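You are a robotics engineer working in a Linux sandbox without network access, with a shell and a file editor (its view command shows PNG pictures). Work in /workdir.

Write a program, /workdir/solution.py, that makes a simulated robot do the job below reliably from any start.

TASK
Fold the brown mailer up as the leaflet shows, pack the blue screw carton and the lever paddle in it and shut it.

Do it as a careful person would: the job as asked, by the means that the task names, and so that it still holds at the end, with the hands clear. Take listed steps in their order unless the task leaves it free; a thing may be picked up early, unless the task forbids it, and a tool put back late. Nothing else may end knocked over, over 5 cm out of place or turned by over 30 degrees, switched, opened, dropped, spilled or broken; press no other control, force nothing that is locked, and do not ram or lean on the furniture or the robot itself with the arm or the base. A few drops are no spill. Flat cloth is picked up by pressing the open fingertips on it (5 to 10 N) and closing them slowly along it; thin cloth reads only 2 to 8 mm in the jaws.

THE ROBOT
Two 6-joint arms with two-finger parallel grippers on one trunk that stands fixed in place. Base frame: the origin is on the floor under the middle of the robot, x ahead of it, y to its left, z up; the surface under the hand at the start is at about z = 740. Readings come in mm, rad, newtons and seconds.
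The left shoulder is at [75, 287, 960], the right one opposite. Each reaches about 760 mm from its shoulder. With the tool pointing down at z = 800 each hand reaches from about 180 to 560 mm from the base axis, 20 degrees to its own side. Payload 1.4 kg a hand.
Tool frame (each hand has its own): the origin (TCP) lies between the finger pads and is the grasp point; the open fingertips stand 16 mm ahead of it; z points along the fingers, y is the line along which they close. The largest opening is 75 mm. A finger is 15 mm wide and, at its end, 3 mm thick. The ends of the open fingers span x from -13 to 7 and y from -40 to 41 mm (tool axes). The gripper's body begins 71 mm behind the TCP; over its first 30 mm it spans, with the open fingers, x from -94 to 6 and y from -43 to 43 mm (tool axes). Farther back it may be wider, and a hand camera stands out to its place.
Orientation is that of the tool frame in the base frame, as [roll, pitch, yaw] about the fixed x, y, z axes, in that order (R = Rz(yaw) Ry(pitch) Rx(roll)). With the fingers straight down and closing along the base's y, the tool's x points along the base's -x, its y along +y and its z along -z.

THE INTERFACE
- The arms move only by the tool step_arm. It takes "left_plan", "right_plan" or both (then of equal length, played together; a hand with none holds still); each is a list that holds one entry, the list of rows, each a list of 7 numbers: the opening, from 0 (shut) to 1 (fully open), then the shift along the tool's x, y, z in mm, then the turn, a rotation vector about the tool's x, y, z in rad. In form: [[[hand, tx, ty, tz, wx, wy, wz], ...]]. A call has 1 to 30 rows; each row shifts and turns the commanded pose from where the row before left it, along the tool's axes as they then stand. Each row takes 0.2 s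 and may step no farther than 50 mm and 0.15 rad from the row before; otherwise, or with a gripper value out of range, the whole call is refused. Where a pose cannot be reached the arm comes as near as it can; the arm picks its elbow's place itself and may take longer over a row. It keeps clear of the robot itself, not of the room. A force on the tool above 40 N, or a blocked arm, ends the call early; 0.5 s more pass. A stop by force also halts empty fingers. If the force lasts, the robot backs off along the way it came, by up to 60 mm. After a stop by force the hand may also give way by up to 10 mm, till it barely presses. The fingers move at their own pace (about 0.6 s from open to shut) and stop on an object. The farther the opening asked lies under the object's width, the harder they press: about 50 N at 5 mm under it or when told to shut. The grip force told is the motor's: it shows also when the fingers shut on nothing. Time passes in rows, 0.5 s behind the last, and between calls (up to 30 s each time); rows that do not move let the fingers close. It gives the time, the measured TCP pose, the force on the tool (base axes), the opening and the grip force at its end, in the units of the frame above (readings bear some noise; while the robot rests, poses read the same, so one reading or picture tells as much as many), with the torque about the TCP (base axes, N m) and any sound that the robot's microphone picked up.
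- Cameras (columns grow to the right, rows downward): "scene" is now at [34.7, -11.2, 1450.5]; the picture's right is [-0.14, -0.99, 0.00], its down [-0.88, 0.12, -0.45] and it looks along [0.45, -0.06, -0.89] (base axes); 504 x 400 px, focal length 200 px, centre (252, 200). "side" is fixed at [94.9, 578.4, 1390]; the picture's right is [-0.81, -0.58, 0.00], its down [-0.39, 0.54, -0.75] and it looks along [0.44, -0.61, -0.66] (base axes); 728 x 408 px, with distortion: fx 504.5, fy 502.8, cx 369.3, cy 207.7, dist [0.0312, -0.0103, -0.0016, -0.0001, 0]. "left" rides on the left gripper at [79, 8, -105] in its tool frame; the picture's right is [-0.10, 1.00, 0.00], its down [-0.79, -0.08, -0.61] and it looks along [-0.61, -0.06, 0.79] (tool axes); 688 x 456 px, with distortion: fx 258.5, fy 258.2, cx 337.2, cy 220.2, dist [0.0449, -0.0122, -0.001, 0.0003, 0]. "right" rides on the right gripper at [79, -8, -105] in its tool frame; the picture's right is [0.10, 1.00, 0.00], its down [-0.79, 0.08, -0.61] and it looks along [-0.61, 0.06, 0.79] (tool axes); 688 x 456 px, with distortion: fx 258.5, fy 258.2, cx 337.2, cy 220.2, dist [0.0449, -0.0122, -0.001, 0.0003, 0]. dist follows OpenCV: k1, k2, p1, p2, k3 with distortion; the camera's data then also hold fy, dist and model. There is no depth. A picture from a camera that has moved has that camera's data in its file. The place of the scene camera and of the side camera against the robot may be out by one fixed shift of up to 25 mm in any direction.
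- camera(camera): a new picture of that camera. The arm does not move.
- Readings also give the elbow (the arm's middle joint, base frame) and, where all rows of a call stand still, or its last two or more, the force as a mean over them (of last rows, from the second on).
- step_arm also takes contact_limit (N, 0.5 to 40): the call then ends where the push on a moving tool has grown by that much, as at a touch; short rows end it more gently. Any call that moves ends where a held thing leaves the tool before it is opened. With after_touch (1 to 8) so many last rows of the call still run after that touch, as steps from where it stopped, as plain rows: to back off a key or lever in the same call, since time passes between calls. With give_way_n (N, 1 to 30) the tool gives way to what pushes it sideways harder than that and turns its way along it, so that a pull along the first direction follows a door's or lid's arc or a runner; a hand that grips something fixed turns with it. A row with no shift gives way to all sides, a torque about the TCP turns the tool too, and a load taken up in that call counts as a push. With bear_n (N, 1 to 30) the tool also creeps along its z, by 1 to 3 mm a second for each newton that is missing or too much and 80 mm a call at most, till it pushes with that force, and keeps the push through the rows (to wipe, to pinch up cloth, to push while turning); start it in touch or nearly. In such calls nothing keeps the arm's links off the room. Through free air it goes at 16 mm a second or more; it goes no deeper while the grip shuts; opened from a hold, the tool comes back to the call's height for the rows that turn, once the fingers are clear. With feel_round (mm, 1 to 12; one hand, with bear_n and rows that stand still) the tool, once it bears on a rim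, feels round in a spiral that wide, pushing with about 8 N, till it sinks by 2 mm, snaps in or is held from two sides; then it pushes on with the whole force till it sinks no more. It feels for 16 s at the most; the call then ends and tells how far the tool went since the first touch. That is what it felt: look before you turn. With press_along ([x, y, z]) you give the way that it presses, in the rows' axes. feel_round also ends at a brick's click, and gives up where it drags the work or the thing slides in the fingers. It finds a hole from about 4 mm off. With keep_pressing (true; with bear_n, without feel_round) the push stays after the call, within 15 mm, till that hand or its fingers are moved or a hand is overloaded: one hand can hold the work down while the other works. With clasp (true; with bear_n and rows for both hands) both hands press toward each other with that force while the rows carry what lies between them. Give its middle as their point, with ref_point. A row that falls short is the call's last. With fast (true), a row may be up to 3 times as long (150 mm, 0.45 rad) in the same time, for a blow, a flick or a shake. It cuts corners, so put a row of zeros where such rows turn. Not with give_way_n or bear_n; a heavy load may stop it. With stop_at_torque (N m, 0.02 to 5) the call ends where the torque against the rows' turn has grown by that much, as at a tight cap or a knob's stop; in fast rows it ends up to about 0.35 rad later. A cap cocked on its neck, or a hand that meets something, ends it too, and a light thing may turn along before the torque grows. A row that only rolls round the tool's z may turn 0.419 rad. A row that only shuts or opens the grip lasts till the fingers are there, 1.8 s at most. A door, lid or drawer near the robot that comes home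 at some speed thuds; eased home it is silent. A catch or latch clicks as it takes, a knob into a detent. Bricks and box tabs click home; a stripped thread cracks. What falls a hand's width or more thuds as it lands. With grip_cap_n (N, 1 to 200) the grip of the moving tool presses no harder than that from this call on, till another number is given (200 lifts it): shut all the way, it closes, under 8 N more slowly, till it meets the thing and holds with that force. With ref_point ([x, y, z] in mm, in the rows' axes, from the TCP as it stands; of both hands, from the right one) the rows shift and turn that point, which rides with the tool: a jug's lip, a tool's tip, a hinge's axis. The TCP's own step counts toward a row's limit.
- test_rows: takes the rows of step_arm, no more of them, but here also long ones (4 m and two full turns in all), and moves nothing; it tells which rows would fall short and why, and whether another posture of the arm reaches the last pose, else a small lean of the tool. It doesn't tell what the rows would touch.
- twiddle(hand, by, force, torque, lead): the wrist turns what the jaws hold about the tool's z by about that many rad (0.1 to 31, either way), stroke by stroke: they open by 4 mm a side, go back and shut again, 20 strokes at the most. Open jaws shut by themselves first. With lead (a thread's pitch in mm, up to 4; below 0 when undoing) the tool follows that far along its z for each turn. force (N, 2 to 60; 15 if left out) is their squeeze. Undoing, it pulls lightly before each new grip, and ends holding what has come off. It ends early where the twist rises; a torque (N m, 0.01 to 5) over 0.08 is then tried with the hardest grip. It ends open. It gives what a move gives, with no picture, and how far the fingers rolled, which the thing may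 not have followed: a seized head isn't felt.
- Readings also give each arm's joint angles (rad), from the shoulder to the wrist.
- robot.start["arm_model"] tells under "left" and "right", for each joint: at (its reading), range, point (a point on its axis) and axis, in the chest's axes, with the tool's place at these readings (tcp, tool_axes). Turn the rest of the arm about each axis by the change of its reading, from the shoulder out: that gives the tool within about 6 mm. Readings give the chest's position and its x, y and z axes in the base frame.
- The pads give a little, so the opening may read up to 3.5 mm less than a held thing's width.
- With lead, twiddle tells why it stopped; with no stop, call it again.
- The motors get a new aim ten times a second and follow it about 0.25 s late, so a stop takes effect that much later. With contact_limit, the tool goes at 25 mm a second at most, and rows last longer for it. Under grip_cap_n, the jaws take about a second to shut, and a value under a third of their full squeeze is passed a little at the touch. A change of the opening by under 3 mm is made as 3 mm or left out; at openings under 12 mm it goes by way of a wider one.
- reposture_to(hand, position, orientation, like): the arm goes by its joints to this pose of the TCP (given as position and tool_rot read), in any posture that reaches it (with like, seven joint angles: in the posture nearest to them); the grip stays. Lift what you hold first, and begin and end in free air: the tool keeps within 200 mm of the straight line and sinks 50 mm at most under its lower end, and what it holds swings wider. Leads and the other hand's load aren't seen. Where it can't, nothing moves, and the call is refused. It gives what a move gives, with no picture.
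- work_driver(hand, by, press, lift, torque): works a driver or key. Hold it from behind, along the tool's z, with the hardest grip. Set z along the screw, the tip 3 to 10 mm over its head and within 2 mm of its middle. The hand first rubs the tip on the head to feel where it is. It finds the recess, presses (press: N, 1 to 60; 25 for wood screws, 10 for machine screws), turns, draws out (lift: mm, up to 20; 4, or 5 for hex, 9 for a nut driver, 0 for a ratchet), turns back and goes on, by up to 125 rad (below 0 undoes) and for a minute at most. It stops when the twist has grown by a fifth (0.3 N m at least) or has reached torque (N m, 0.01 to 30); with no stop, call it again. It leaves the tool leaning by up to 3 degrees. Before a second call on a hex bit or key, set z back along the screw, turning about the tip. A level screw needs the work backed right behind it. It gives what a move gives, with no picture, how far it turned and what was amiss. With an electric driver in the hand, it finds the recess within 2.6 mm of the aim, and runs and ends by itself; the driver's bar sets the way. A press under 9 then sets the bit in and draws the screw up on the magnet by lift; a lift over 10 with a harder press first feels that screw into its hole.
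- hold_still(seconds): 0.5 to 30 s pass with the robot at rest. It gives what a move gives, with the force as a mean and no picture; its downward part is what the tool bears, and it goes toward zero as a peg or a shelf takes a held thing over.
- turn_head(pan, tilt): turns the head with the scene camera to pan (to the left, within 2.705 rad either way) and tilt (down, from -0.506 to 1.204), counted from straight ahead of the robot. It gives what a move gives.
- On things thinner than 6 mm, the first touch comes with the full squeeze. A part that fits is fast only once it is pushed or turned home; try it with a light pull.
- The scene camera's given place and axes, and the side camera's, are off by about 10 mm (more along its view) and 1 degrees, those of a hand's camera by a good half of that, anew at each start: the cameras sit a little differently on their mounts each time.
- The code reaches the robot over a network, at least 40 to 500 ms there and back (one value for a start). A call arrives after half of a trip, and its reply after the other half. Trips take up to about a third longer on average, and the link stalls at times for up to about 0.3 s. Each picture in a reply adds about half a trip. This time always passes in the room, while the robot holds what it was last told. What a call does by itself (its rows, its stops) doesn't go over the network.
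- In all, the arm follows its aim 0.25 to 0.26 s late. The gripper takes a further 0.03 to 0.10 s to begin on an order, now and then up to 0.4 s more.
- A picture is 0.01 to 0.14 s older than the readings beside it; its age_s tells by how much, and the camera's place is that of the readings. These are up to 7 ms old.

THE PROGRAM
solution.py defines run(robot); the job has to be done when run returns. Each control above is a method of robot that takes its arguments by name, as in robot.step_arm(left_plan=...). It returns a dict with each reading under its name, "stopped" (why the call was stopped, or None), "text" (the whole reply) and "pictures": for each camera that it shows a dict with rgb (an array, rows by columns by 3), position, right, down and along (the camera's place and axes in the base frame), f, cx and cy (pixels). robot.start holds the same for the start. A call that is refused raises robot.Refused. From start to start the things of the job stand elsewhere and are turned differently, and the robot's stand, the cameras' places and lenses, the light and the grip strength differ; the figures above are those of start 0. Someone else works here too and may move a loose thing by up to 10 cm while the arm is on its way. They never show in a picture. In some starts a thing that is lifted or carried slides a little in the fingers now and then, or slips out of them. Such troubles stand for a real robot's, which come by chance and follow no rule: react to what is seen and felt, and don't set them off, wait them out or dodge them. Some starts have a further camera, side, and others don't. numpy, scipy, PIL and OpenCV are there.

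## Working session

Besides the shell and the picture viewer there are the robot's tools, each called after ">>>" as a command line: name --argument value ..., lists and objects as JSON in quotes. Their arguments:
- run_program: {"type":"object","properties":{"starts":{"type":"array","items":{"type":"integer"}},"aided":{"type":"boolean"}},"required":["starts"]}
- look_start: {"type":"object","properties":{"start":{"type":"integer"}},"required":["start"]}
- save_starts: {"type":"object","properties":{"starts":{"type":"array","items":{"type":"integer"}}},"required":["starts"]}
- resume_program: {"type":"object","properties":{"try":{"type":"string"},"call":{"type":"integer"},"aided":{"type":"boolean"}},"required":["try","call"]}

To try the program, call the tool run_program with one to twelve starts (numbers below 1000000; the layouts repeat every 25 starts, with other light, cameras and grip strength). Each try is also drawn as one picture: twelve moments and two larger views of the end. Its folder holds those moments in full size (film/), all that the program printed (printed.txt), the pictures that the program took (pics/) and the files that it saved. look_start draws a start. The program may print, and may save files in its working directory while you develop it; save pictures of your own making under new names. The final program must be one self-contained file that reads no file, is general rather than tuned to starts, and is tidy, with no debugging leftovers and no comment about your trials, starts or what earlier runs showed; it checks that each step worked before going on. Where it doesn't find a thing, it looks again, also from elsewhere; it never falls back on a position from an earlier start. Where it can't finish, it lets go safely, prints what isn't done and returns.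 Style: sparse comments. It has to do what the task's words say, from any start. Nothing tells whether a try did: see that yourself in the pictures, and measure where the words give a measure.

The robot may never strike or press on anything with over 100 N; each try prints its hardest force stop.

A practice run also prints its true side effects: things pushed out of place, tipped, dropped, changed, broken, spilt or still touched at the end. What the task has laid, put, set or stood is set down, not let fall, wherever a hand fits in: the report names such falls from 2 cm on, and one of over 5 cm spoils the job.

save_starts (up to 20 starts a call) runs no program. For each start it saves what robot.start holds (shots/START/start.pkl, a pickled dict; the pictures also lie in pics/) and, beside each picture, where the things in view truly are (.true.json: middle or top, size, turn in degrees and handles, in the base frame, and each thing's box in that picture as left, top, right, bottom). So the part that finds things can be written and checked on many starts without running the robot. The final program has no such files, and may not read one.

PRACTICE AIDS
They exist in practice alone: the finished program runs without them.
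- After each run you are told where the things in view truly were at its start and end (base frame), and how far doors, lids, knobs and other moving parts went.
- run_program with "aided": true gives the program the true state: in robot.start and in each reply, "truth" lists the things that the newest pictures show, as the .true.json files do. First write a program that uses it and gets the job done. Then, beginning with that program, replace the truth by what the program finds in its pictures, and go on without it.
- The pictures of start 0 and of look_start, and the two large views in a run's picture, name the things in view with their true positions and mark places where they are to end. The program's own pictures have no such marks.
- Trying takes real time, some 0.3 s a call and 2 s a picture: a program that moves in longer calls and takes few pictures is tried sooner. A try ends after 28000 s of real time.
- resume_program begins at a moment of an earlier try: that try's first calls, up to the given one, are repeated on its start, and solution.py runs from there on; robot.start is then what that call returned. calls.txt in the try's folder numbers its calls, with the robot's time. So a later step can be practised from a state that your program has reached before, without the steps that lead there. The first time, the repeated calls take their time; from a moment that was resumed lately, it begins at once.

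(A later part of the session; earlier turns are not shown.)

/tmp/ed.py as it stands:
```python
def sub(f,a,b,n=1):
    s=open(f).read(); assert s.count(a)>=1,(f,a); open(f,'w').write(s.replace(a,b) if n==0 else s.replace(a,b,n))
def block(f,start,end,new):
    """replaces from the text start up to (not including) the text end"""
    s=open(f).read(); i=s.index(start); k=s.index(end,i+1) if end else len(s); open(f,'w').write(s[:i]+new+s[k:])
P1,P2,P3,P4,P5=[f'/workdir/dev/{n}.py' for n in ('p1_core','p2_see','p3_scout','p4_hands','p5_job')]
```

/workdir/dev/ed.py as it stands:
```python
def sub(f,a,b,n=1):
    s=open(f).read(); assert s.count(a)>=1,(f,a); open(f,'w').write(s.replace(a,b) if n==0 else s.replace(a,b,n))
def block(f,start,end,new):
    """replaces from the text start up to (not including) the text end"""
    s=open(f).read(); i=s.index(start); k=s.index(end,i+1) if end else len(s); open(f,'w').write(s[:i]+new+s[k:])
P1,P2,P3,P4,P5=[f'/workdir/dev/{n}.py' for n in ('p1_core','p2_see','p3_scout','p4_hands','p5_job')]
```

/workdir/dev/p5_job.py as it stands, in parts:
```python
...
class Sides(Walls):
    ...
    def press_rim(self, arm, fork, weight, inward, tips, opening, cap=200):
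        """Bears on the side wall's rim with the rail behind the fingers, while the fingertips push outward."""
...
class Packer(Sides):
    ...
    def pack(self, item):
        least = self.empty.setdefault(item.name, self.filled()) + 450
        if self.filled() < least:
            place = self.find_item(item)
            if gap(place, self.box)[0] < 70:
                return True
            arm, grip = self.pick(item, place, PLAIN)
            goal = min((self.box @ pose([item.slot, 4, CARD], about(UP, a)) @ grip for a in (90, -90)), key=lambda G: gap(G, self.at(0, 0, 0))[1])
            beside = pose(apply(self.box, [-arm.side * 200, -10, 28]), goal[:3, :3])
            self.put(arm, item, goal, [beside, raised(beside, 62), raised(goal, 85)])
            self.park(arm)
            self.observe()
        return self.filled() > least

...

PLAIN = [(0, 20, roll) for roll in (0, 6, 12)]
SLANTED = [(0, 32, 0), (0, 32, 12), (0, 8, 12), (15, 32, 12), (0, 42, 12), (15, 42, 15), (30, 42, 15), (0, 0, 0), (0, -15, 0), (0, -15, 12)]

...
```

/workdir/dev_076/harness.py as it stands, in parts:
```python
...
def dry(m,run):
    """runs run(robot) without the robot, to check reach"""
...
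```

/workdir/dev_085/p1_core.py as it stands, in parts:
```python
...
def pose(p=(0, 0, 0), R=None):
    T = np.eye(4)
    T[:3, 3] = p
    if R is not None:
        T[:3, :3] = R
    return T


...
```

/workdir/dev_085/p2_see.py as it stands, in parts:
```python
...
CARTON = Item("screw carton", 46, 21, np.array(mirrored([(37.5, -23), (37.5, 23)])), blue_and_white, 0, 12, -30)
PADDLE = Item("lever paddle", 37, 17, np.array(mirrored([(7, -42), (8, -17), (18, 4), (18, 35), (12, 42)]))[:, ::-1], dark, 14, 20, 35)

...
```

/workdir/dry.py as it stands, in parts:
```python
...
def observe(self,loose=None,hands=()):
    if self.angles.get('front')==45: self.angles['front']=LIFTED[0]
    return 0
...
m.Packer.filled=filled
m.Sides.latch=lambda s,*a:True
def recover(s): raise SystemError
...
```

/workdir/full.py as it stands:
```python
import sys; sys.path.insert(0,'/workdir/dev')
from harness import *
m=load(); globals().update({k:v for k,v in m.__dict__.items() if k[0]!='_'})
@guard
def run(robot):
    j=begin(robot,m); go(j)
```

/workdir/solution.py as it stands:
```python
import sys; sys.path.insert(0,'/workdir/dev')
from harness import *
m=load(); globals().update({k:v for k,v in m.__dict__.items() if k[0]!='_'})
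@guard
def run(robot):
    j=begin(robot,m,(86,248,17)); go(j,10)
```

View /workdir/runs/090_start17/film.png

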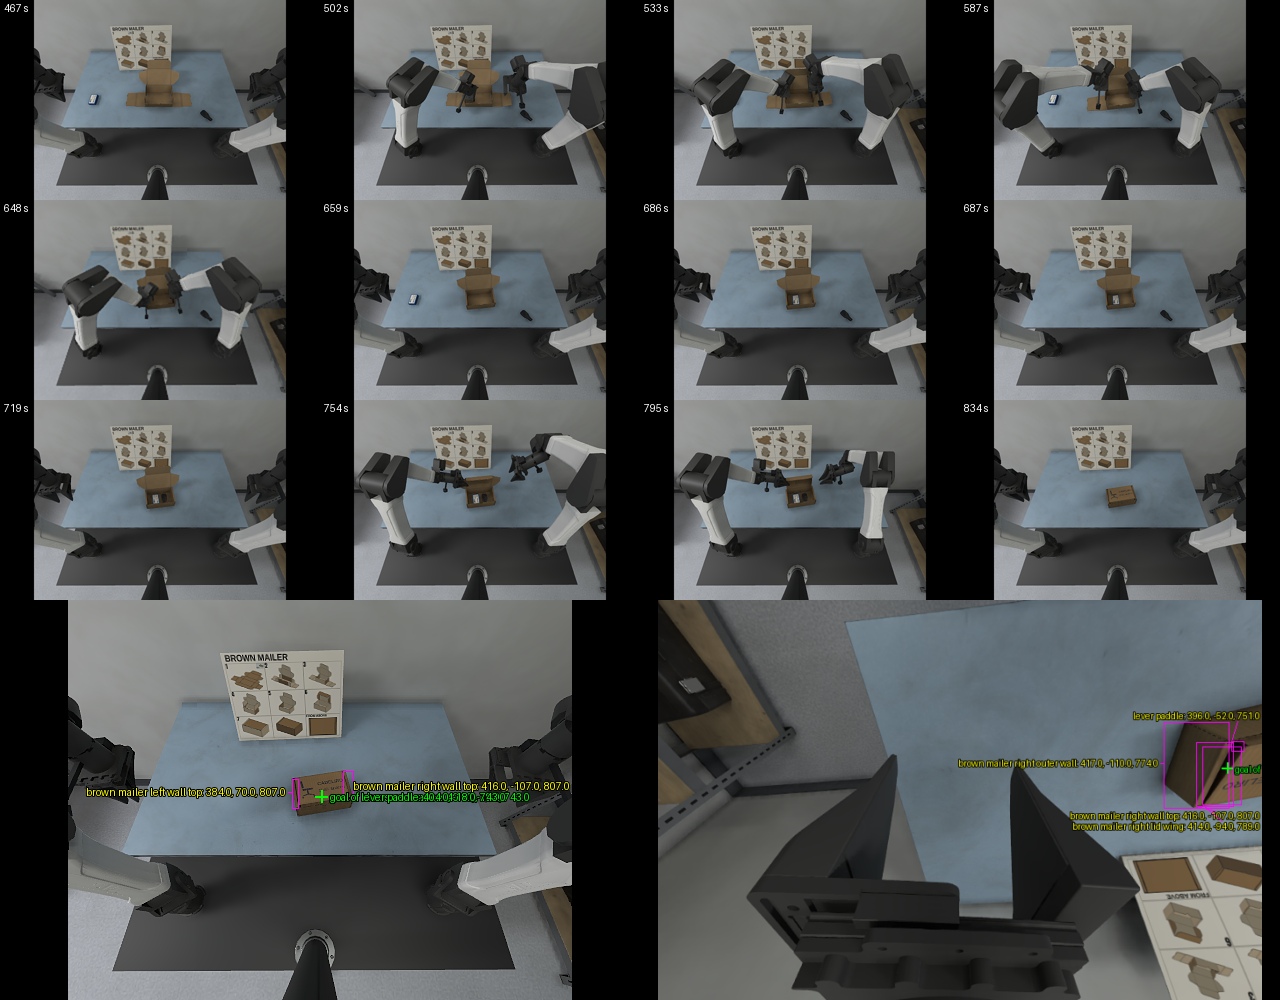

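```bash
cd /workdir/dev; python - <<'E'
from ed import *
sub(P5,"PLAIN = [(0, 20, roll) for roll in (0, 6, 12)]","PLAIN = [(0, pitch, roll) for pitch in (30, 20) for roll in (0, 6, 12)]")
sub(P5,"pose([item.slot, 4, CARD]","pose([item.slot, 7, CARD]")
sub(P5,"SLANTED = [(0, 32, 0), (0, 32, 12), (0, 8, 12)","SLANTED = [(0, 8, 12)")
sub(P2,"dark, 14, 20, 35)","dark, 12, 20, 35)")
s=open('/workdir/dry.py').read()
s=s.replace("    if self.angles.get('front')==45","    for k in loose or ():\n        if k[0]=='inner': self.angles[k]=16\n    if self.angles.get('front')==45").replace("m.Sides.latch=lambda s,*a:True","l0=m.Sides.press_rim\ndef press_rim(s,arm,fork,*a):\n    s.clicks+=len(a)>4\nm.Sides.press_rim=press_rim")
open('/workdir/dry.py','w').write(s)
E
cd ..; cp full.py solution.py; (python dry.py -q 0 1 2 3 4 5 6 7 8 9 10 11 12 > /tmp/d1.txt & python dry.py -q 13 14 15 16 17 18 19 20 21 22 23 24 > /tmp/d2.txt; wait); cat /tmp/d1.txt /tmp/d2.txt | grep -E "layout|Failed|never|pack|clear_away" | cut -c1-130 | awk '/^layout/{l=$0;next}{if(l)print l; l=""; print}'
```

```text
layout 13 edge 197.0 [447.0, -45.0] -55.0
  !! clearance arms/platform [520.   -0.5] clear_away:474 pick:436
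  !! clearance arms/platform [521.3  -0.5] clear_away:474 pick:437
layout 17 edge 194.0 [357.0, -41.0] 39.0
  !! clearance arms/platform [520.8  -1.6] pack:486 pick:435
  !! clearance arms/platform [523.2  -2.8] pack:486 pick:436
  !! clearance arms/platform [525.3  -2.8] pack:486 pick:437
layout 20 edge 194.0 [371.0, 19.0] -31.0
  !! clearance arms/platform [509.   -0.7] clear_away:474 pick:436
  !! clearance arms/platform [509.   -0.7] clear_away:474 pick:437
  !! clearance arms/platform [514.2  -1.1] clear_away:474 pick:435
```

```bash
cd /workdir && cat solution.py && wc -l dev/p*.py dev/harness.py && cat dev/harness.py && cat b.py
```

```text
import sys; sys.path.insert(0,'/workdir/dev')
from harness import *
m=load(); globals().update({k:v for k,v in m.__dict__.items() if k[0]!='_'})
@guard
def run(robot):
    j=begin(robot,m); go(j)
  476 dev/p1_core.py
  325 dev/p2_see.py
  127 dev/p3_scout.py
  145 dev/p4_hands.py
  704 dev/p5_job.py
   38 dev/plan.py
  122 dev/harness.py
 1937 total
"""dev only: builds the program from its parts, adds checkpoints, logging and debug pictures"""
import os, sys, pickle, types, glob, time, traceback
import numpy as np
np.set_printoptions(precision=1,suppress=True,linewidth=220)
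def load():
    m=types.ModuleType('prog'); sys.modules['prog']=m; m.note=note; m.dbg=dbg; m.mark=mark; m.DRY=DRY; m.report=report; m.shot=shot
    for f in sorted(glob.glob('/workdir/dev/p[0-9]_*.py')): exec(compile(open(f).read(),f,'exec'),m.__dict__)
    return m
LOG=[None]
def note(*a):
    s=' '.join(str(round(float(x),1)) if isinstance(x,(float,np.floating)) else str(x) for x in a)
    if LOG[0] is None: print(s)
    else: LOG[0].write(s+'\n'); LOG[0].flush()
class Wrap:
    def __init__(s,robot,n=0): s.r=robot; s.n=n; s.start=robot.start; s.Refused=robot.Refused; s.truth=robot.start.get('truth'); s.last=__import__('collections').defaultdict(int,robot.start); s.T={}
    def __getattr__(s,k):
        f=getattr(s.r,k)
        def g(**kw):
            prev=s.last; t=time.time(); r=f(**kw); s.n+=1; a=s.T.setdefault(k,[0,0,0]); a[0]+=1; a[1]+=time.time()-t; a[2]+=r.get('time_s',s.last.get('time_s',0))-s.last.get('time_s',0); TIMES.update(s.T)
            if r.get('truth'): s.truth=r['truth']; KNOW.update({t['name']:t for t in r['truth']})
            if 'time_s' in r: s.last=r
            for key in r:
                if key not in KNOWN and key!='stops so far' and not key.startswith('stopped') and not key.startswith(('left_','right_')) and 'joints allow' not in key: note('  [',s.n,key,':',r[key],']')
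            if r.get('stopped'): note('  [',s.n,'STOPPED',r['stopped'][:70],'forces before',prev['left_contact_force'],prev['right_contact_force'],'after',r['left_contact_force'],r['right_contact_force'],']')
            return r
        return g
KNOWN={'stopped','text','time_s','chest position','chest axes','head pan, tilt','truth','pictures','taken'}
def short(n): return n.replace('brown mailer ','').replace('right ','R').replace('left ','L').replace(' wall','').replace('front ear','fe').replace('back ear','be').replace('lid wing','wing')
def state(job,tag='',cams=('scene',)):
    """takes pictures (so the truth is fresh) and logs the true angles"""
    if DRY[0]: return {}
    T={t['name']:t for t in job.robot.truth or []} if not cams else {}
    for c in cams:
        p=job.look({'left':job.left,'right':job.right}.get(c)); SHOTS.append((f'{job.robot.n} {tag}',p.rgb,c))
        for t in job.robot.truth or []: T[t['name']]=t
        KNOW.update({t['name']:t for t in job.robot.truth or []})
        pickle.dump(([p],dict(KNOW),job.box,dict(job.angles),None,getattr(job,'gauge',None),set(job.slack)),open(f'obs_{job.robot.n}.pkl','wb'))
    m=T.get('brown mailer',{})
    D=sys.modules['prog'].inv(job.box)@true_box(job) if m else np.eye(4)
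    return f"#{job.robot.n} {tag} | box {D[0,3]:.0f} {D[1,3]:.0f} {sys.modules['prog'].yaw_of(D):.0f}"+(f" tilt {m.get('tilt')}" if m.get('tilt') else '')+' | '+line()
SHOTS=[]; KNOW={}; TIMES={}
def sheet():
    import cv2
    if not SHOTS: return
    ims=[]
    for tag,rgb,c in SHOTS:
        rgb=np.asarray(rgb)
        if c=='scene': rgb=rgb[90:290,110:394]
        elif c!='side': rgb=rgb[60:340,130:544]
        im=cv2.resize(rgb,(560,380),interpolation=cv2.INTER_CUBIC); im=(255*(im/255.)**0.8).astype(np.uint8)
        cv2.putText(im,tag,(5,20),0,0.6,(255,255,0),2); ims.append(im)
    for k in range(0,len(ims),12):
        P=ims[k:k+12]; P+=[P[0]*0]*(-len(P)%3)
        cv2.imwrite(f'sheet{k//12}.jpg',np.vstack([np.hstack(P[i:i+3]) for i in range(0,len(P),3)])[:,:,::-1],[1,88])
def mark(job,name):
    if DRY[0]: return
    w=job.robot; job.robot=None
    for v in job.views: v[0].cache=v[0].small=None
    V=job.views; job.views=V if name in('cal',) else []
    pickle.dump((job,w.n),open(f'ck_{w.n}.pkl','wb')); job.robot=w; job.views=V
    note('==',name,'call',w.n,'t',w.last.get('time_s'))
def begin(robot,m,ck=None):
    LOG[0]=open('log.txt','w')
    if ck is None: job=m.Job(Wrap(robot))
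    else: job,n=pickle.load(open(glob.glob(f'/workdir/runs/{ck[0]:03d}_*{ck[2] if ck[2:] else str()}/ck_{ck[1]}.pkl')[0],'rb')); job.robot=Wrap(robot,n)
    JOB[0]=job; return job
JOB=[None]
def guard(f):
    def run(robot):
        t=time.time()
        try: f(robot)
        except Exception: note(traceback.format_exc()[-900:])
        finally: sheet(); JOB[0] and mark(JOB[0],'end'); note('real s',time.time()-t,{k:np.round(v) for k,v in TIMES.items()})
    return run
DRY=[False]; ROWS=[0]; TRACE=[]

def dbg(tag,arm=None,frame=None,cams=()):
    """logs true angles and the arm's tip (and tilt) in a frame"""
    j=JOB[0]; m=sys.modules['prog']
    if DRY[0]: return
    T=state(j,tag,cams)
    if arm is not None:
        F=m.inv(j.box if frame is None else frame); P=F@arm.tip(); G=F@arm.goal; r=lambda v:' '.join(f'{x:.0f}' for x in v)
        T+=f" | tip {r(P[:3,3])} off {r(P[:3,3]-G[:3,3])} F {r(F[:3,:3]@(np.linalg.solve(arm.jacobian(arm.q,m.TIP)[1].T,arm.lag()*m.STIFFNESS*1000))[:3])} o{arm.opening:.0f} g{j.robot.last[arm.name+'_grip_force']:.0f}"
    note(T)
def true(name,default=0):
    return next((t['now'] for n,t in KNOW.items() if short(n)==name),default)
KEY={'front':'front wall','back':'back wall','lid':'lid','tuck':'tuck flap'}
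for s_,w_ in ((1,'right'),(-1,'left')):
    KEY.update({('front ear',s_):w_+' front ear',('back ear',s_):w_+' back ear',('wing',s_):w_+' lid wing',('outer',s_):w_+' outer wall',('rim',s_):w_+' wall top',('inner',s_):w_+' inner wall'})
def true_box(job):
    m=sys.modules['prog']; b=KNOW['brown mailer']; return getattr(job,'gauge',np.eye(4))@m.flat(*b['centre'][:2],b['yaw'])
def gauge(job):
    m=sys.modules['prog']
    if 'brown mailer' in KNOW:
        job.gauge=np.eye(4); job.gauge=job.box@m.inv(true_box(job)); note('gauge',job.box[:2,3]-KNOW['brown mailer']['centre'][:2],m.yaw_of(job.gauge),'edge',job.edge)
def report(job,pictures,fit,loose):
    m=sys.modules['prog']; n=job.robot.n
    for p in pictures: p.cache=p.small=None
    pickle.dump((pictures,dict(KNOW),job.box,dict(job.angles),loose,getattr(job,'gauge',None),set(job.slack)),open(f'obs_{n}.pkl','wb'))
    SHOTS.append((f'{n} obs',pictures[0].rgb,'scene'))
    if 'brown mailer' not in KNOW: return note(f'#{n} obs',fit.box[:2,3],m.yaw_of(fit.box),'share',int(fit.share*100),{k:round(fit.angles[k]) for k in loose or ()})
    D=m.inv(true_box(job))@fit.box; M=m.inv(job.box)@fit.box
    note(f'#{n} obs err',D[:2,3],m.yaw_of(D),'moved',M[:2,3],m.yaw_of(M),'share',int(fit.share*100),' '.join(f"{short(KEY[k])}:{fit.angles[k]:.0f}/{true(short(KEY[k])):.0f}" for k in loose or ()),'|',line())
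def line():
    return ' '.join(f"{short(n)}={t['now']:.0f}" for n,t in sorted(KNOW.items()) if 'now' in t and abs(t['now'])>1.5 and abs(t['now']-LASTLINE.get(n,0))>1.5 and not LASTLINE.update({n:t['now']}))
LASTLINE={}
def shot(job,arm):
    if DRY[0]: return
    p=job.look(arm); SHOTS.append((f'{job.robot.n} shot',p.rgb,arm.name)); pickle.dump(([p],dict(KNOW),job.box,dict(job.angles),None,getattr(job,'gauge',None),set(job.slack)),open(f'obs_{job.robot.n}.pkl','wb'))
WANT={2:{'front':40},4:{'tuck flap':10},5:{'back':66},6:{'front':70},8:{'Lbe':60,'Lfe':60},9:{'Rbe':60,'Rfe':60},10:{'Rwall top':74},11:{'Lwall top':74},14:{'Lwing':95,'Rwing':95}}
SHOW={2:['front'],3:['front'],4:['tuck flap'],5:['back','lid'],6:['front','back'],7:['front','back'],8:['Lbe','Lfe','back','front'],9:['Rbe','Rfe','back','front'],10:['Rwall top','Rinner','Router'],11:['Lwall top','Linner','Louter','Rwall top'],14:['Lwing','Rwing','tuck flap','lid'],15:['lid','tuck flap','Lwing','Rwing']}
def go(j,first=-1,last=99,strict=True):
    """runs the job's steps first..last; stops where the truth shows a failure"""
    if first<0: j.find_blank(); j.calibrate(); gauge(j); mark(j,'cal')
    for k,step in enumerate(j.steps(),-4):
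        k=k if k>1 else (k+4)/5
        if first<=k<=last:
            note('STEP',k); j.ensure(*step)
            note('END',f"{k}@{j.robot.last['time_s']:.0f}",*[f'{true(n):.0f}' for n in SHOW.get(k,())])
            for n,v in WANT.get(k,{}).items():
                if strict and KNOW and true(n)<v: return note('ABORT',n,true(n))
"""b.py [N] : brief logs of the last N runs;  b.py RUN_START STEP[-STEP] [width]: that step's log"""
import sys,glob,os,re,shutil
a=sys.argv[1:]
if a and '_' in a[0]:
    r,s=a[0].split('_'); L=open(f'/workdir/runs/{int(r):03d}_start{s}/log.txt').read().split('\n'); lo,hi=(a[1].split('-')*2)[:2]; k=-1
    for l in L:
        if l.startswith('STEP'): k=float(l.split()[1])
        if float(lo)<=k<=float(hi) and not re.match('STEP|search|lift |real',l): print(l.replace('STOPPED stopped in','STOP').replace('wall top','rim').replace('the held thing left the tool','HELD')[:int(a[2]) if a[2:] else 135])
else:
  for d in sorted(glob.glob('/workdir/runs/*'),key=os.path.getmtime)[-int(a[0] if a else 2):]:
    out=[]; tries=0; f=0
    L=open(d+'/log.txt').read().split('\n')
    for i,l in enumerate(L):
        if l.startswith('STEP'): tries=f=0
        if l.startswith('==') and not l.startswith('== end'): tries+=1
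        if 'STOPPED' in l and 'left the tool' not in l: f+=1
        if l.startswith('END'): (tries>1 or f or ' ' in l[4:] or l[4:6] in ('12','13')) and out.append('['+l[4:]+(f' x{tries}' if tries>1 else '')+(f' F{f}' if f else '')+']')
        if l.startswith(('FAILED','ABORT')): out.append('\n  '+l[:150]+'\n')
        if re.match(r'[\w.]*(Error|Failed|Refused|Overload)\b',l): out.append('\n  '+'\n  '.join(x.strip()[:150] for x in L[i-3:i+1])+'\n')
    print(d.split('/')[-1],' '.join(out))
  os.system('date')
```

```bash
cd /workdir && cat dev/p1_core.py
```

```text
"""Folds the roll-end mailer, packs the screw carton and the lever paddle, and shuts the lid."""
import re
from collections import namedtuple
from contextlib import suppress

import cv2
import numpy as np
from scipy.optimize import least_squares
from scipy.spatial.transform import Rotation

TABLE = 740.0
CARD = 3.0
JOINTS = [0, 1, 3, 4, 5, 6]
STIFFNESS = np.array([80, 80, 80, 10, 10, 10.0])
TIP = np.array([1.5, 0, 16.0])
BENT_ELBOW = 0.9  # with a straighter elbow the joints' friction reads as a large force
PLATFORM = (170, 890)  # how far ahead and how high the robot's platform stands
UP = np.array([0, 0, 1.0])


class Failed(Exception):
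    pass


class Stopped(Failed):
    """A hand pressed too hard, or fell short of its aim."""

    def __init__(self, why, rows_left):
        super().__init__(why)
        self.short, self.rows_left = "reach" in why, rows_left


# ---------------------------------------------------------------- geometry

def turn(v):
    return Rotation.from_rotvec(v).as_matrix()


def turn_of(R):
    return Rotation.from_matrix(R).as_rotvec()


def about(axis, degrees):
    return turn(np.radians(degrees) * np.asarray(axis, float))


def pose(p=(0, 0, 0), R=None):
    T = np.eye(4)
    T[:3, 3] = p
    if R is not None:
        T[:3, :3] = R
    return T


def inv(T):
    return pose(-T[:3, :3].T @ T[:3, 3], T[:3, :3].T)


def apply(T, P):
    return np.asarray(P, float) @ T[:3, :3].T + T[:3, 3]


def nudge(x):
    return pose(x[:3], turn(np.asarray(x[3:6]) / 1000))


def flat(x, y, yaw):
    return pose([x, y, TABLE], about(UP, yaw))


def yaw_of(T):
    return np.degrees(np.arctan2(T[1, 0], T[0, 0]))


def wrap(degrees):
    return (degrees + 180) % 360 - 180


def facing(heading=0, pitch=0, roll=0):
    """Fingers down, camera looking along heading; pitch swings them that way, roll to its left."""
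    return about(UP, heading) @ about([1, 0, 0], roll) @ about([0, -1, 0], pitch) @ np.diag([-1.0, 1, -1])


def raised(T, dz):
    return pose(T[:3, 3] + dz * UP, T[:3, :3])


def between(A, B, t):
    R = A[:3, :3] @ turn(turn_of(A[:3, :3].T @ B[:3, :3]) * t)
    return pose(A[:3, 3] + (B[:3, 3] - A[:3, 3]) * t, R)


def gap(A, B):
    return np.linalg.norm(A[:3, 3] - B[:3, 3]), np.linalg.norm(turn_of(A[:3, :3].T @ B[:3, :3]))


def moved(A, B):
    distance, angle = gap(A, B)
    return distance + 120 * angle


def unit(v):
    v = np.asarray(v, float)
    return v / (np.linalg.norm(v, axis=-1, keepdims=True) + 1e-9)


# ---------------------------------------------------------------- arms

class Arm:
    """One arm: its kinematics, its calibration and its joint friction."""

    press = 0
    SPREAD = np.array([10, 10, 8, 15, 15, 15, 20, 30, 30, 45, 35, 25, 5, 5, 8, 12, 12, 12, 2, 1.5, 1.5])
    PRIOR = np.r_[np.zeros(18), 4, 1.5, 1.5]

    def __init__(self, name, start):
        self.name, self.side = name, 1 if name == "left" else -1
        model = start["arm_model"][name]
        chest = pose(start["chest position"], np.array(start["chest axes"]).T)
        self.zero = np.array(model["at"])[JOINTS]
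        self.range = np.array(model["range"])[JOINTS]
        self.points = apply(chest, np.array(model["point"])[JOINTS])
        self.axes = unit(np.array(model["axis"])[JOINTS] @ chest[:3, :3].T)
        self.home = chest @ pose(model["tcp"], Rotation.from_matrix(np.array(model["tool_axes"]).T).as_matrix())
        self.mount = inv(self.home) @ Picture(start["pictures"][name]).place
        self.cal = self.PRIOR.copy()
        self.q, self.aim = self.zero.copy(), self.zero.copy()
        self.sent = self.home.copy()
        self.drag = {1: np.array([6, 21, 12, 19, 19, 15.0]) / 1000, -1: np.array([-6, -26, -19, -19, -19, -15.0]) / 1000}
        self.grip, self.press = 1.0, 0
        self.opening = 75.0
        self.goal = self.tip()

    def chain(self, q):
        T, axes, points = np.eye(4), [], []
        for R, p, a in zip(turn(self.axes * (q - self.zero)[:, None]), self.points, self.axes):
            axes.append(T[:3, :3] @ a)
            points.append(T[:3, :3] @ p + T[:3, 3])
            T = T @ pose(p - R @ p, R)
        return T @ self.home, np.array(axes), np.array(points)

    def jacobian(self, q, point=(0, 0, 0)):
        T, axes, points = self.chain(q)
        T = T @ pose(point)
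        return T, np.vstack([np.cross(axes, T[:3, 3] - points).T, axes.T])

    def footing(self, cal):
        centre = pose([400, 0, 800])
        return centre @ nudge(cal[:6]) @ inv(centre)

    def lag(self):
        return self.aim - self.q

    def links(self, q=None, lag=None, cal=None):
        """Joint angles of the links: the readings, less the gears' play, plus the offsets."""
        q, lag = self.q if q is None else q, self.lag() if lag is None else lag
        cal = self.cal if cal is None else cal
        return q + (cal[6:12] - np.r_[cal[18:21], 0, 0, 0] * np.tanh(lag / 0.005)) / 1000

    def tool(self, q=None, lag=None, cal=None):
        cal = self.cal if cal is None else cal
        return self.footing(cal) @ self.chain(self.links(q, lag, cal))[0]

    def tip(self):
        return self.tool() @ pose(TIP)

    def camera(self, q=None, lag=None, cal=None):
        cal = self.cal if cal is None else cal
        return self.tool(q, lag, cal) @ self.mount @ nudge(cal[12:18])

    def solve(self, T, q):
        """Link angles that put the fingertips at T, and how far they miss."""
        T = inv(self.footing(self.cal)) @ T
        limits = self.range + self.cal[6:12, None] / 1000 + [0.05, -0.05]
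        limits[2, 0] = BENT_ELBOW
        weight = np.array([1, 1, 1, 200, 200, 200.0])
        for _ in range(50):
            F, J = self.jacobian(q, TIP)
            error = np.r_[T[:3, 3] - F[:3, 3], turn_of(T[:3, :3] @ F[:3, :3].T)] * weight
            if np.linalg.norm(error) < 0.05:
                break
            J = J * weight[:, None]
            step = np.linalg.solve(J.T @ J + 25 * np.eye(6), J.T @ error)
            q = np.clip(q + step * min(1, 0.4 / np.abs(step).max()), limits[:, 0], limits[:, 1])
        return q, np.linalg.norm(error)

    def reaches(self, T):
        """Whether the fingertips get to T with camera and wrist clear of the robot's own platform."""
        q, miss = self.solve(T, self.links())
        F, axes, points = self.chain(q)
        wrist = apply(F, [-44, 0, -166])
        parts = np.array([(F @ self.mount)[:3, 3], wrist, points[3], wrist + 68 * unit(axes[4] * (axes[4] @ (points[4] - wrist)))])
        return miss < 1 and np.all(np.linalg.norm(np.maximum(parts[:, ::2] - PLATFORM, 0), axis=1) > (22, 36, 36, 36))

    def bearing(self, spot):
        d = np.asarray(spot)[:2] - self.points[0, :2]
        return np.degrees(np.arctan2(d[1], d[0]))

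    def leaning(self, spot, heading, lean=0, sway=0, room=0):
        """A pose with the fingers leant away from the shoulder, and further if the reach needs it."""
        out = about(UP, self.bearing(spot))
        for extra in range(0, 70, 3):
            T = pose(spot, out @ about([1, 0, 0], sway) @ about([0, -1, 0], lean + extra) @ out.T @ facing(heading))
            if self.reaches(T) and self.reaches(raised(T, room)):
                return T
        raise Failed(f"the {self.name} hand cannot reach {np.round(spot)}")

    def eased(self, T):
        """T, tipped away from the shoulder as far as the reach needs."""
        axis = about(UP, self.bearing(T[:3, 3])) @ [0, -1, 0]
        for extra in range(0, 70, 3):
            P = pose(T[:3, 3], about(axis, extra) @ T[:3, :3])
            if self.reaches(raised(P, 10)):
                return P
        raise Failed(f"the {self.name} hand cannot reach {np.round(T[:3, 3])}")

    def near(self, T):
        """The reachable pose that is nearest to T."""
        return self.footing(self.cal) @ self.chain(self.solve(T, self.links())[0])[0] @ pose(TIP)

    def above(self, T, height):
        return self.eased(raised(T, TABLE + height - T[2, 3]))

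    def load(self, q):
        T, J = self.jacobian(q, [-44, 0, -130])
        return np.array([1, 0.35 + 0.65 * abs(J[2, 1]) / 380, 1, 1, 1, 1])

    def strength(self, T, most=30):
        """How hard the soft joints can press down at T before the arm counts as blocked."""
        q = self.solve(T, self.links())[0]
        J = self.jacobian(q, TIP)[1]
        give = J[:3] @ (J[2] / 1000 / STIFFNESS)
        return min(most, 100 / np.linalg.norm(give))

    def aims(self, path, pushes):
        """Motor aims along a path of fingertip poses, leading each joint by its friction."""
        q = self.links()
        extreme, way, out = q.copy(), np.zeros(6), []
        slack = np.array([1.2, 1.5, 1.5, 3, 4, 6]) / 1000
        play = np.r_[self.cal[18:21], 0, 0, 0] / 1000
        for T, push in zip(path, pushes):
            q, miss = self.solve(T, q)
            if miss > 12:
                raise Failed(f"the {self.name} hand cannot reach {np.round(T[:3, 3])}")
            moved = q - extreme
            way = np.where(np.abs(moved) > slack, np.sign(moved), way)
            extreme = np.where(moved * way > 0, q, extreme)
            ahead, behind = self.drag[1] * self.load(q) + play, self.drag[-1] * self.load(q) - play
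            lead = np.where(way > 0, ahead, np.where(way < 0, behind, np.clip(self.lag(), 0.6 * behind, 0.6 * ahead)))
            lead += self.jacobian(q, TIP)[1][:len(push)].T @ push / 1000 / STIFFNESS
            out.append(np.clip(q - self.cal[6:12] / 1000 + lead, self.range[:, 0] + 0.004, self.range[:, 1] - 0.004))
        self.way = way
        return out

    def learn(self, before):
        """Updates the friction from a move through free air."""
        lag = self.lag() / self.load(self.q)
        for j in range(6):
            way = int(self.way[j])
            if way and (self.q[j] - before[j]) * way > 0.004 and 0.3 < lag[j] / self.drag[way][j] < 2.2:
                self.drag[way][j] += 0.3 * (lag[j] - self.drag[way][j])


class Rig:
    """Both arms and the cameras."""
    clicks = 0

    def __init__(self, robot):
        self.robot = robot
        self.left, self.right = Arm("left", robot.start), Arm("right", robot.start)
        self.arms = (self.left, self.right)
        self.clicks = 0

    def arm_at(self, side):
        return self.left if side > 0 else self.right

    def take(self, reply):
        for arm in self.arms:
            arm.q = np.array(reply[arm.name + "_joint angles"])[JOINTS]
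            arm.opening = reply[arm.name + "_opening"]
        self.clicks += str(reply.get("heard")).count("click")
        return reply

    def send(self, aims, grips=None, carrying=False, **options):
        """Plays motor aims, one per row, for one or both arms."""
        grips = grips or {}
        rows, last, origin = {arm: [] for arm in aims}, {arm: arm.sent for arm in aims}, []
        for i in range(max(map(len, aims.values()))):
            new = {arm: arm.chain(q[min(i, len(q) - 1)])[0] for arm, q in aims.items()}
            parts = 1 + max(int(max(d / 49, a / 0.147)) for d, a in (gap(last[arm], new[arm]) for arm in aims))
            for arm in aims:
                if arm in grips:
                    arm.grip = grips[arm][min(i, len(grips[arm]) - 1)]
                steps = [between(last[arm], new[arm], k / parts) for k in range(parts + 1)]
                for A, B in zip(steps, steps[1:]):
                    D = inv(A) @ B
                    rows[arm].append([float(v) for v in np.r_[arm.grip, D[:3, 3], turn_of(D[:3, :3])]])
            last, origin = new, origin + [i] * parts
        for k in range(0, len(origin), 30):
            reply = self.take(self.robot.step_arm(**{arm.name + "_plan": [r[k:k + 30]] for arm, r in rows.items()}, **options))
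            trouble = reply["stopped"] or next((f"{key}: {reply[key]}" for key in reply if "out of reach" in key), None)
            if not trouble:
                continue
            holders = [arm for arm in self.arms if arm.press and arm not in aims and reply["stopped"]]
            self.resync(self.arms if reply["stopped"] else [self.anchor(arm, reply) for arm in aims])
            for arm in holders:
                self.bear(arm, arm.press)
            row = re.search(r"rows? (\d+)", trouble)
            i = origin[min(k + int(row[1]) - 1 if row else k + 29, len(origin) - 1)]
            if "left the tool" in trouble and carrying:
                raise Failed("the hand has lost its load")
            if not ("left the tool" in trouble or any(arm.name in trouble for arm in holders)):
                raise Stopped(trouble, origin[-1] + 1 - i)
            aims, grips = ({arm: v[min(i, len(v) - 1):] for arm, v in d.items()} for d in (aims, grips))
            return self.send(aims, grips, carrying, **options)
        for arm, q in aims.items():
            arm.sent, arm.aim = last[arm], q[-1]

    def bear(self, arm, force):
        """Presses down where the fingertips stand, and keeps that up."""
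        arm.press = 0
        for share in (0.6, 1, 1):
            self.follow({arm: [arm.tip()]}, push={arm: -share * force * UP})
        arm.press = force

    def anchor(self, arm, reply):
        """Sets the arm's command to where the arm stands."""
        with suppress(self.robot.Refused):
            self.take(self.robot.reposture_to(hand=arm.name, position=reply[arm.name + "_position"],
                                              orientation=reply[arm.name + "_tool_rot"], like=reply[arm.name + "_joint angles"]))
        return arm

    def resync(self, arms):
        for arm in arms:
            arm.aim, arm.sent = arm.q.copy(), arm.chain(arm.q)[0]
            arm.goal = arm.tip()

    def follow(self, paths, push=None, grips=None, free=False, rest=1, chances=2, **options):
        """Takes the fingertips along paths (a pose per row), pushing with the given forces, or with less after an overload."""
        aims, before, forces = {}, {}, {}
        for arm, path in paths.items():
            force = (push or {}).get(arm, np.zeros(3))
            forces[arm] = np.broadcast_to(force, (len(path), np.shape(force)[-1]))
            aims[arm] = arm.aims(path, forces[arm])
            aims[arm] += aims[arm][-1:] * rest
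            before[arm] = arm.q
        try:
            self.send(aims, grips, **options)
        except Stopped as stop:
            if stop.short and not push:
                misses = {arm: [moved(arm.goal, T) for T in path] for arm, path in paths.items()}
                onward = {arm: path[min(np.argmin(misses[arm]) + 3, len(path) - 1):] for arm, path in paths.items()}
                if max(miss[-1] for miss in misses.values()) < 20:
                    return
                if chances:
                    grips = grips and {arm: v[-1:] for arm, v in grips.items()}
                    return self.follow({arm: self.line(arm.goal, path, 40) for arm, path in onward.items()}, None, grips, False, rest, chances - 1, **options)
            if not (chances and push and len(paths) == 1):
                raise
            i = min(len(aims[arm]) - stop.rows_left, len(path) - 1)
            ramp = self.line(arm.goal, [path[i]] * 3, 6)
            shares = np.clip(np.arange(len(ramp) + len(path) - i) - len(ramp) + 3, 0, 4)[:, None] / 5
            rows = np.r_[[i] * len(ramp), i:len(path)]
            grips = grips and {arm: [grips[arm][min(k, len(grips[arm]) - 1)] for k in rows]}
            return self.follow({arm: ramp + path[i:]}, {arm: shares * forces[arm][rows]}, grips, False, rest, chances - 1, **options)
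        for arm, path in paths.items():
            arm.goal = path[-1]
            if free:
                arm.learn(before[arm])

    def line(self, start, poses, step):
        path = []
        for B in poses:
            distance, angle = gap(start, B)
            count = max(1, int(np.ceil(max(distance / step, angle / min(0.13, step / 100)))))
            path += [between(start, B, (i + 1) / count) for i in range(count)]
            start = B
        return path

    def move(self, goals, step=40, free=True, exact=0, **options):
        """Straight lines through one or more poses for each arm; exact is a tolerance in mm."""
        paths = {arm: self.line(arm.goal, T if isinstance(T, list) else [T], step) for arm, T in goals.items()}
        self.follow(paths, free=free, **options)
        for _ in range(3 if exact else 0):
            off = {arm: [arm.goal] for arm in goals if gap(arm.tip(), arm.goal)[0] > exact}
            if not off:
                break
            self.trim(off)

    def travel(self, goals, **options):
        """Goes by the joints, rising on the way where the fingertips would dip."""
        paths = {}
        for arm, poses in goals.items():
            paths[arm], start = [], arm.goal
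            a = arm.solve(start, arm.links())[0]
            for end in poses if isinstance(poses, list) else [poses]:
                b = arm.solve(end, a)[0]
                distance, angle = gap(start, end)
                count = 1 + int(max(distance / 40, angle / 0.125))
                for t in np.arange(1, count) / count:
                    T = arm.footing(arm.cal) @ arm.chain(a + (b - a) * t)[0] @ pose(TIP)
                    lifted = raised(T, max(0, min(start[2, 3], end[2, 3]) - T[2, 3]))
                    paths[arm].append(lifted if arm.solve(lifted, a + (b - a) * t)[1] < 5 else T)
                paths[arm].append(end)
                a, start = b, end
        self.follow(paths, free=True, **options)

    def trim(self, arms):
        aims = {}
        for arm in arms:
            miss = arm.solve(arm.goal, arm.links())[0] - arm.links()
            fresh = arm.aims([arm.goal], np.zeros((1, 3)))[0]
            onward = (miss * arm.lag() > 0) & (np.abs(arm.lag()) > 0.5 * np.abs(fresh - arm.q - miss))
            aims[arm] = [np.where(onward, arm.aim + miss, fresh)] * 2
        self.send(aims)

    def jaws(self, grips, **options):
        self.send({arm: [arm.aim] * 2 for arm in grips}, {arm: [g] for arm, g in grips.items()}, **options)

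    def look(self, arm=None):
        name = arm.name if arm else "scene"
        picture = Picture(self.robot.camera(camera=name)["pictures"][name])
        if arm:
            T, J = arm.jacobian(arm.q)
            now = picture.place @ inv(arm.mount)
            arm.q = arm.q + np.linalg.solve(J, np.r_[now[:3, 3] - T[:3, 3], turn_of(now[:3, :3] @ T[:3, :3].T)])
            picture.arm, picture.q, picture.lag, picture.place = arm, arm.q.copy(), arm.lag(), arm.camera()
        return picture


# ---------------------------------------------------------------- pictures

class Picture:
    arm = cache = small = None

    def __init__(self, data):
        self.rgb = np.asarray(data["rgb"])
        self.focal = np.array([data["f"], data.get("fy", data["f"])])
        self.centre = np.array([data["cx"], data["cy"]])
        self.dist = np.array(data.get("dist", [0] * 5), float)
        axes = Rotation.from_matrix(np.array([data["right"], data["down"], data["along"]]).T).as_matrix()
        self.place = pose(data["position"], axes)

    def project(self, P, place=None):
        T = self.place if place is None else place
        c = (np.asarray(P, float) - T[:3, 3]) @ T[:3, :3]
        x, y = (c[..., i] / np.maximum(c[..., 2], 1e-2) for i in (0, 1))
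        k1, k2, p1, p2, _ = self.dist
        r = np.minimum(x * x + y * y, 3.2)
        k = 1 + k1 * r + k2 * r * r
        xy = np.stack([x * k + 2 * p1 * x * y + p2 * (r + 2 * x * x), y * k + p1 * (r + 2 * y * y) + 2 * p2 * x * y], -1)
        return self.centre + self.focal * xy

    def sample(self, image, uv, outside=np.nan):
        uv = np.clip(uv, -1e4, 1e4).astype(np.float32)
        return cv2.remap(image, uv[..., 0], uv[..., 1], cv2.INTER_LINEAR, borderValue=(outside,) * 3)

    def channels(self):
        """Brightness, red over blue, and that ratio relative to the card's, as told from the table's."""
        if self.cache is None:
            rgb = cv2.GaussianBlur(self.rgb.astype(np.float32), (0, 0), 0.7)
            light, red = rgb.mean(2) + 8, rgb[..., 0] - rgb[..., 2]
            warmth = np.where(light > 70, red / light, np.nan)
            table = self.sample(warmth, self.project(np.mgrid[340:660:8, -560:560:8, TABLE:TABLE + 1].T[0]))
            table = table[table < 0.05]
            self.cache = light, red, red / light - 0.64 - (np.percentile(table, 35) if table.size > 50 else -0.2)
        return self.cache

    def kinds(self):
        """A small map of the picture, 1 on card and -1 on the table, and its scale."""
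        if self.small is None:
            light, _, tone = self.channels()
            kinds = ((tone > -0.22) & (light > 30)) - 1.0 * ((tone < -0.55) & (light > 60))
            zoom = 0.5 if self.arm else 1
            self.small = cv2.resize(kinds, None, fx=zoom, fy=zoom, interpolation=cv2.INTER_AREA), zoom
        return self.small
```

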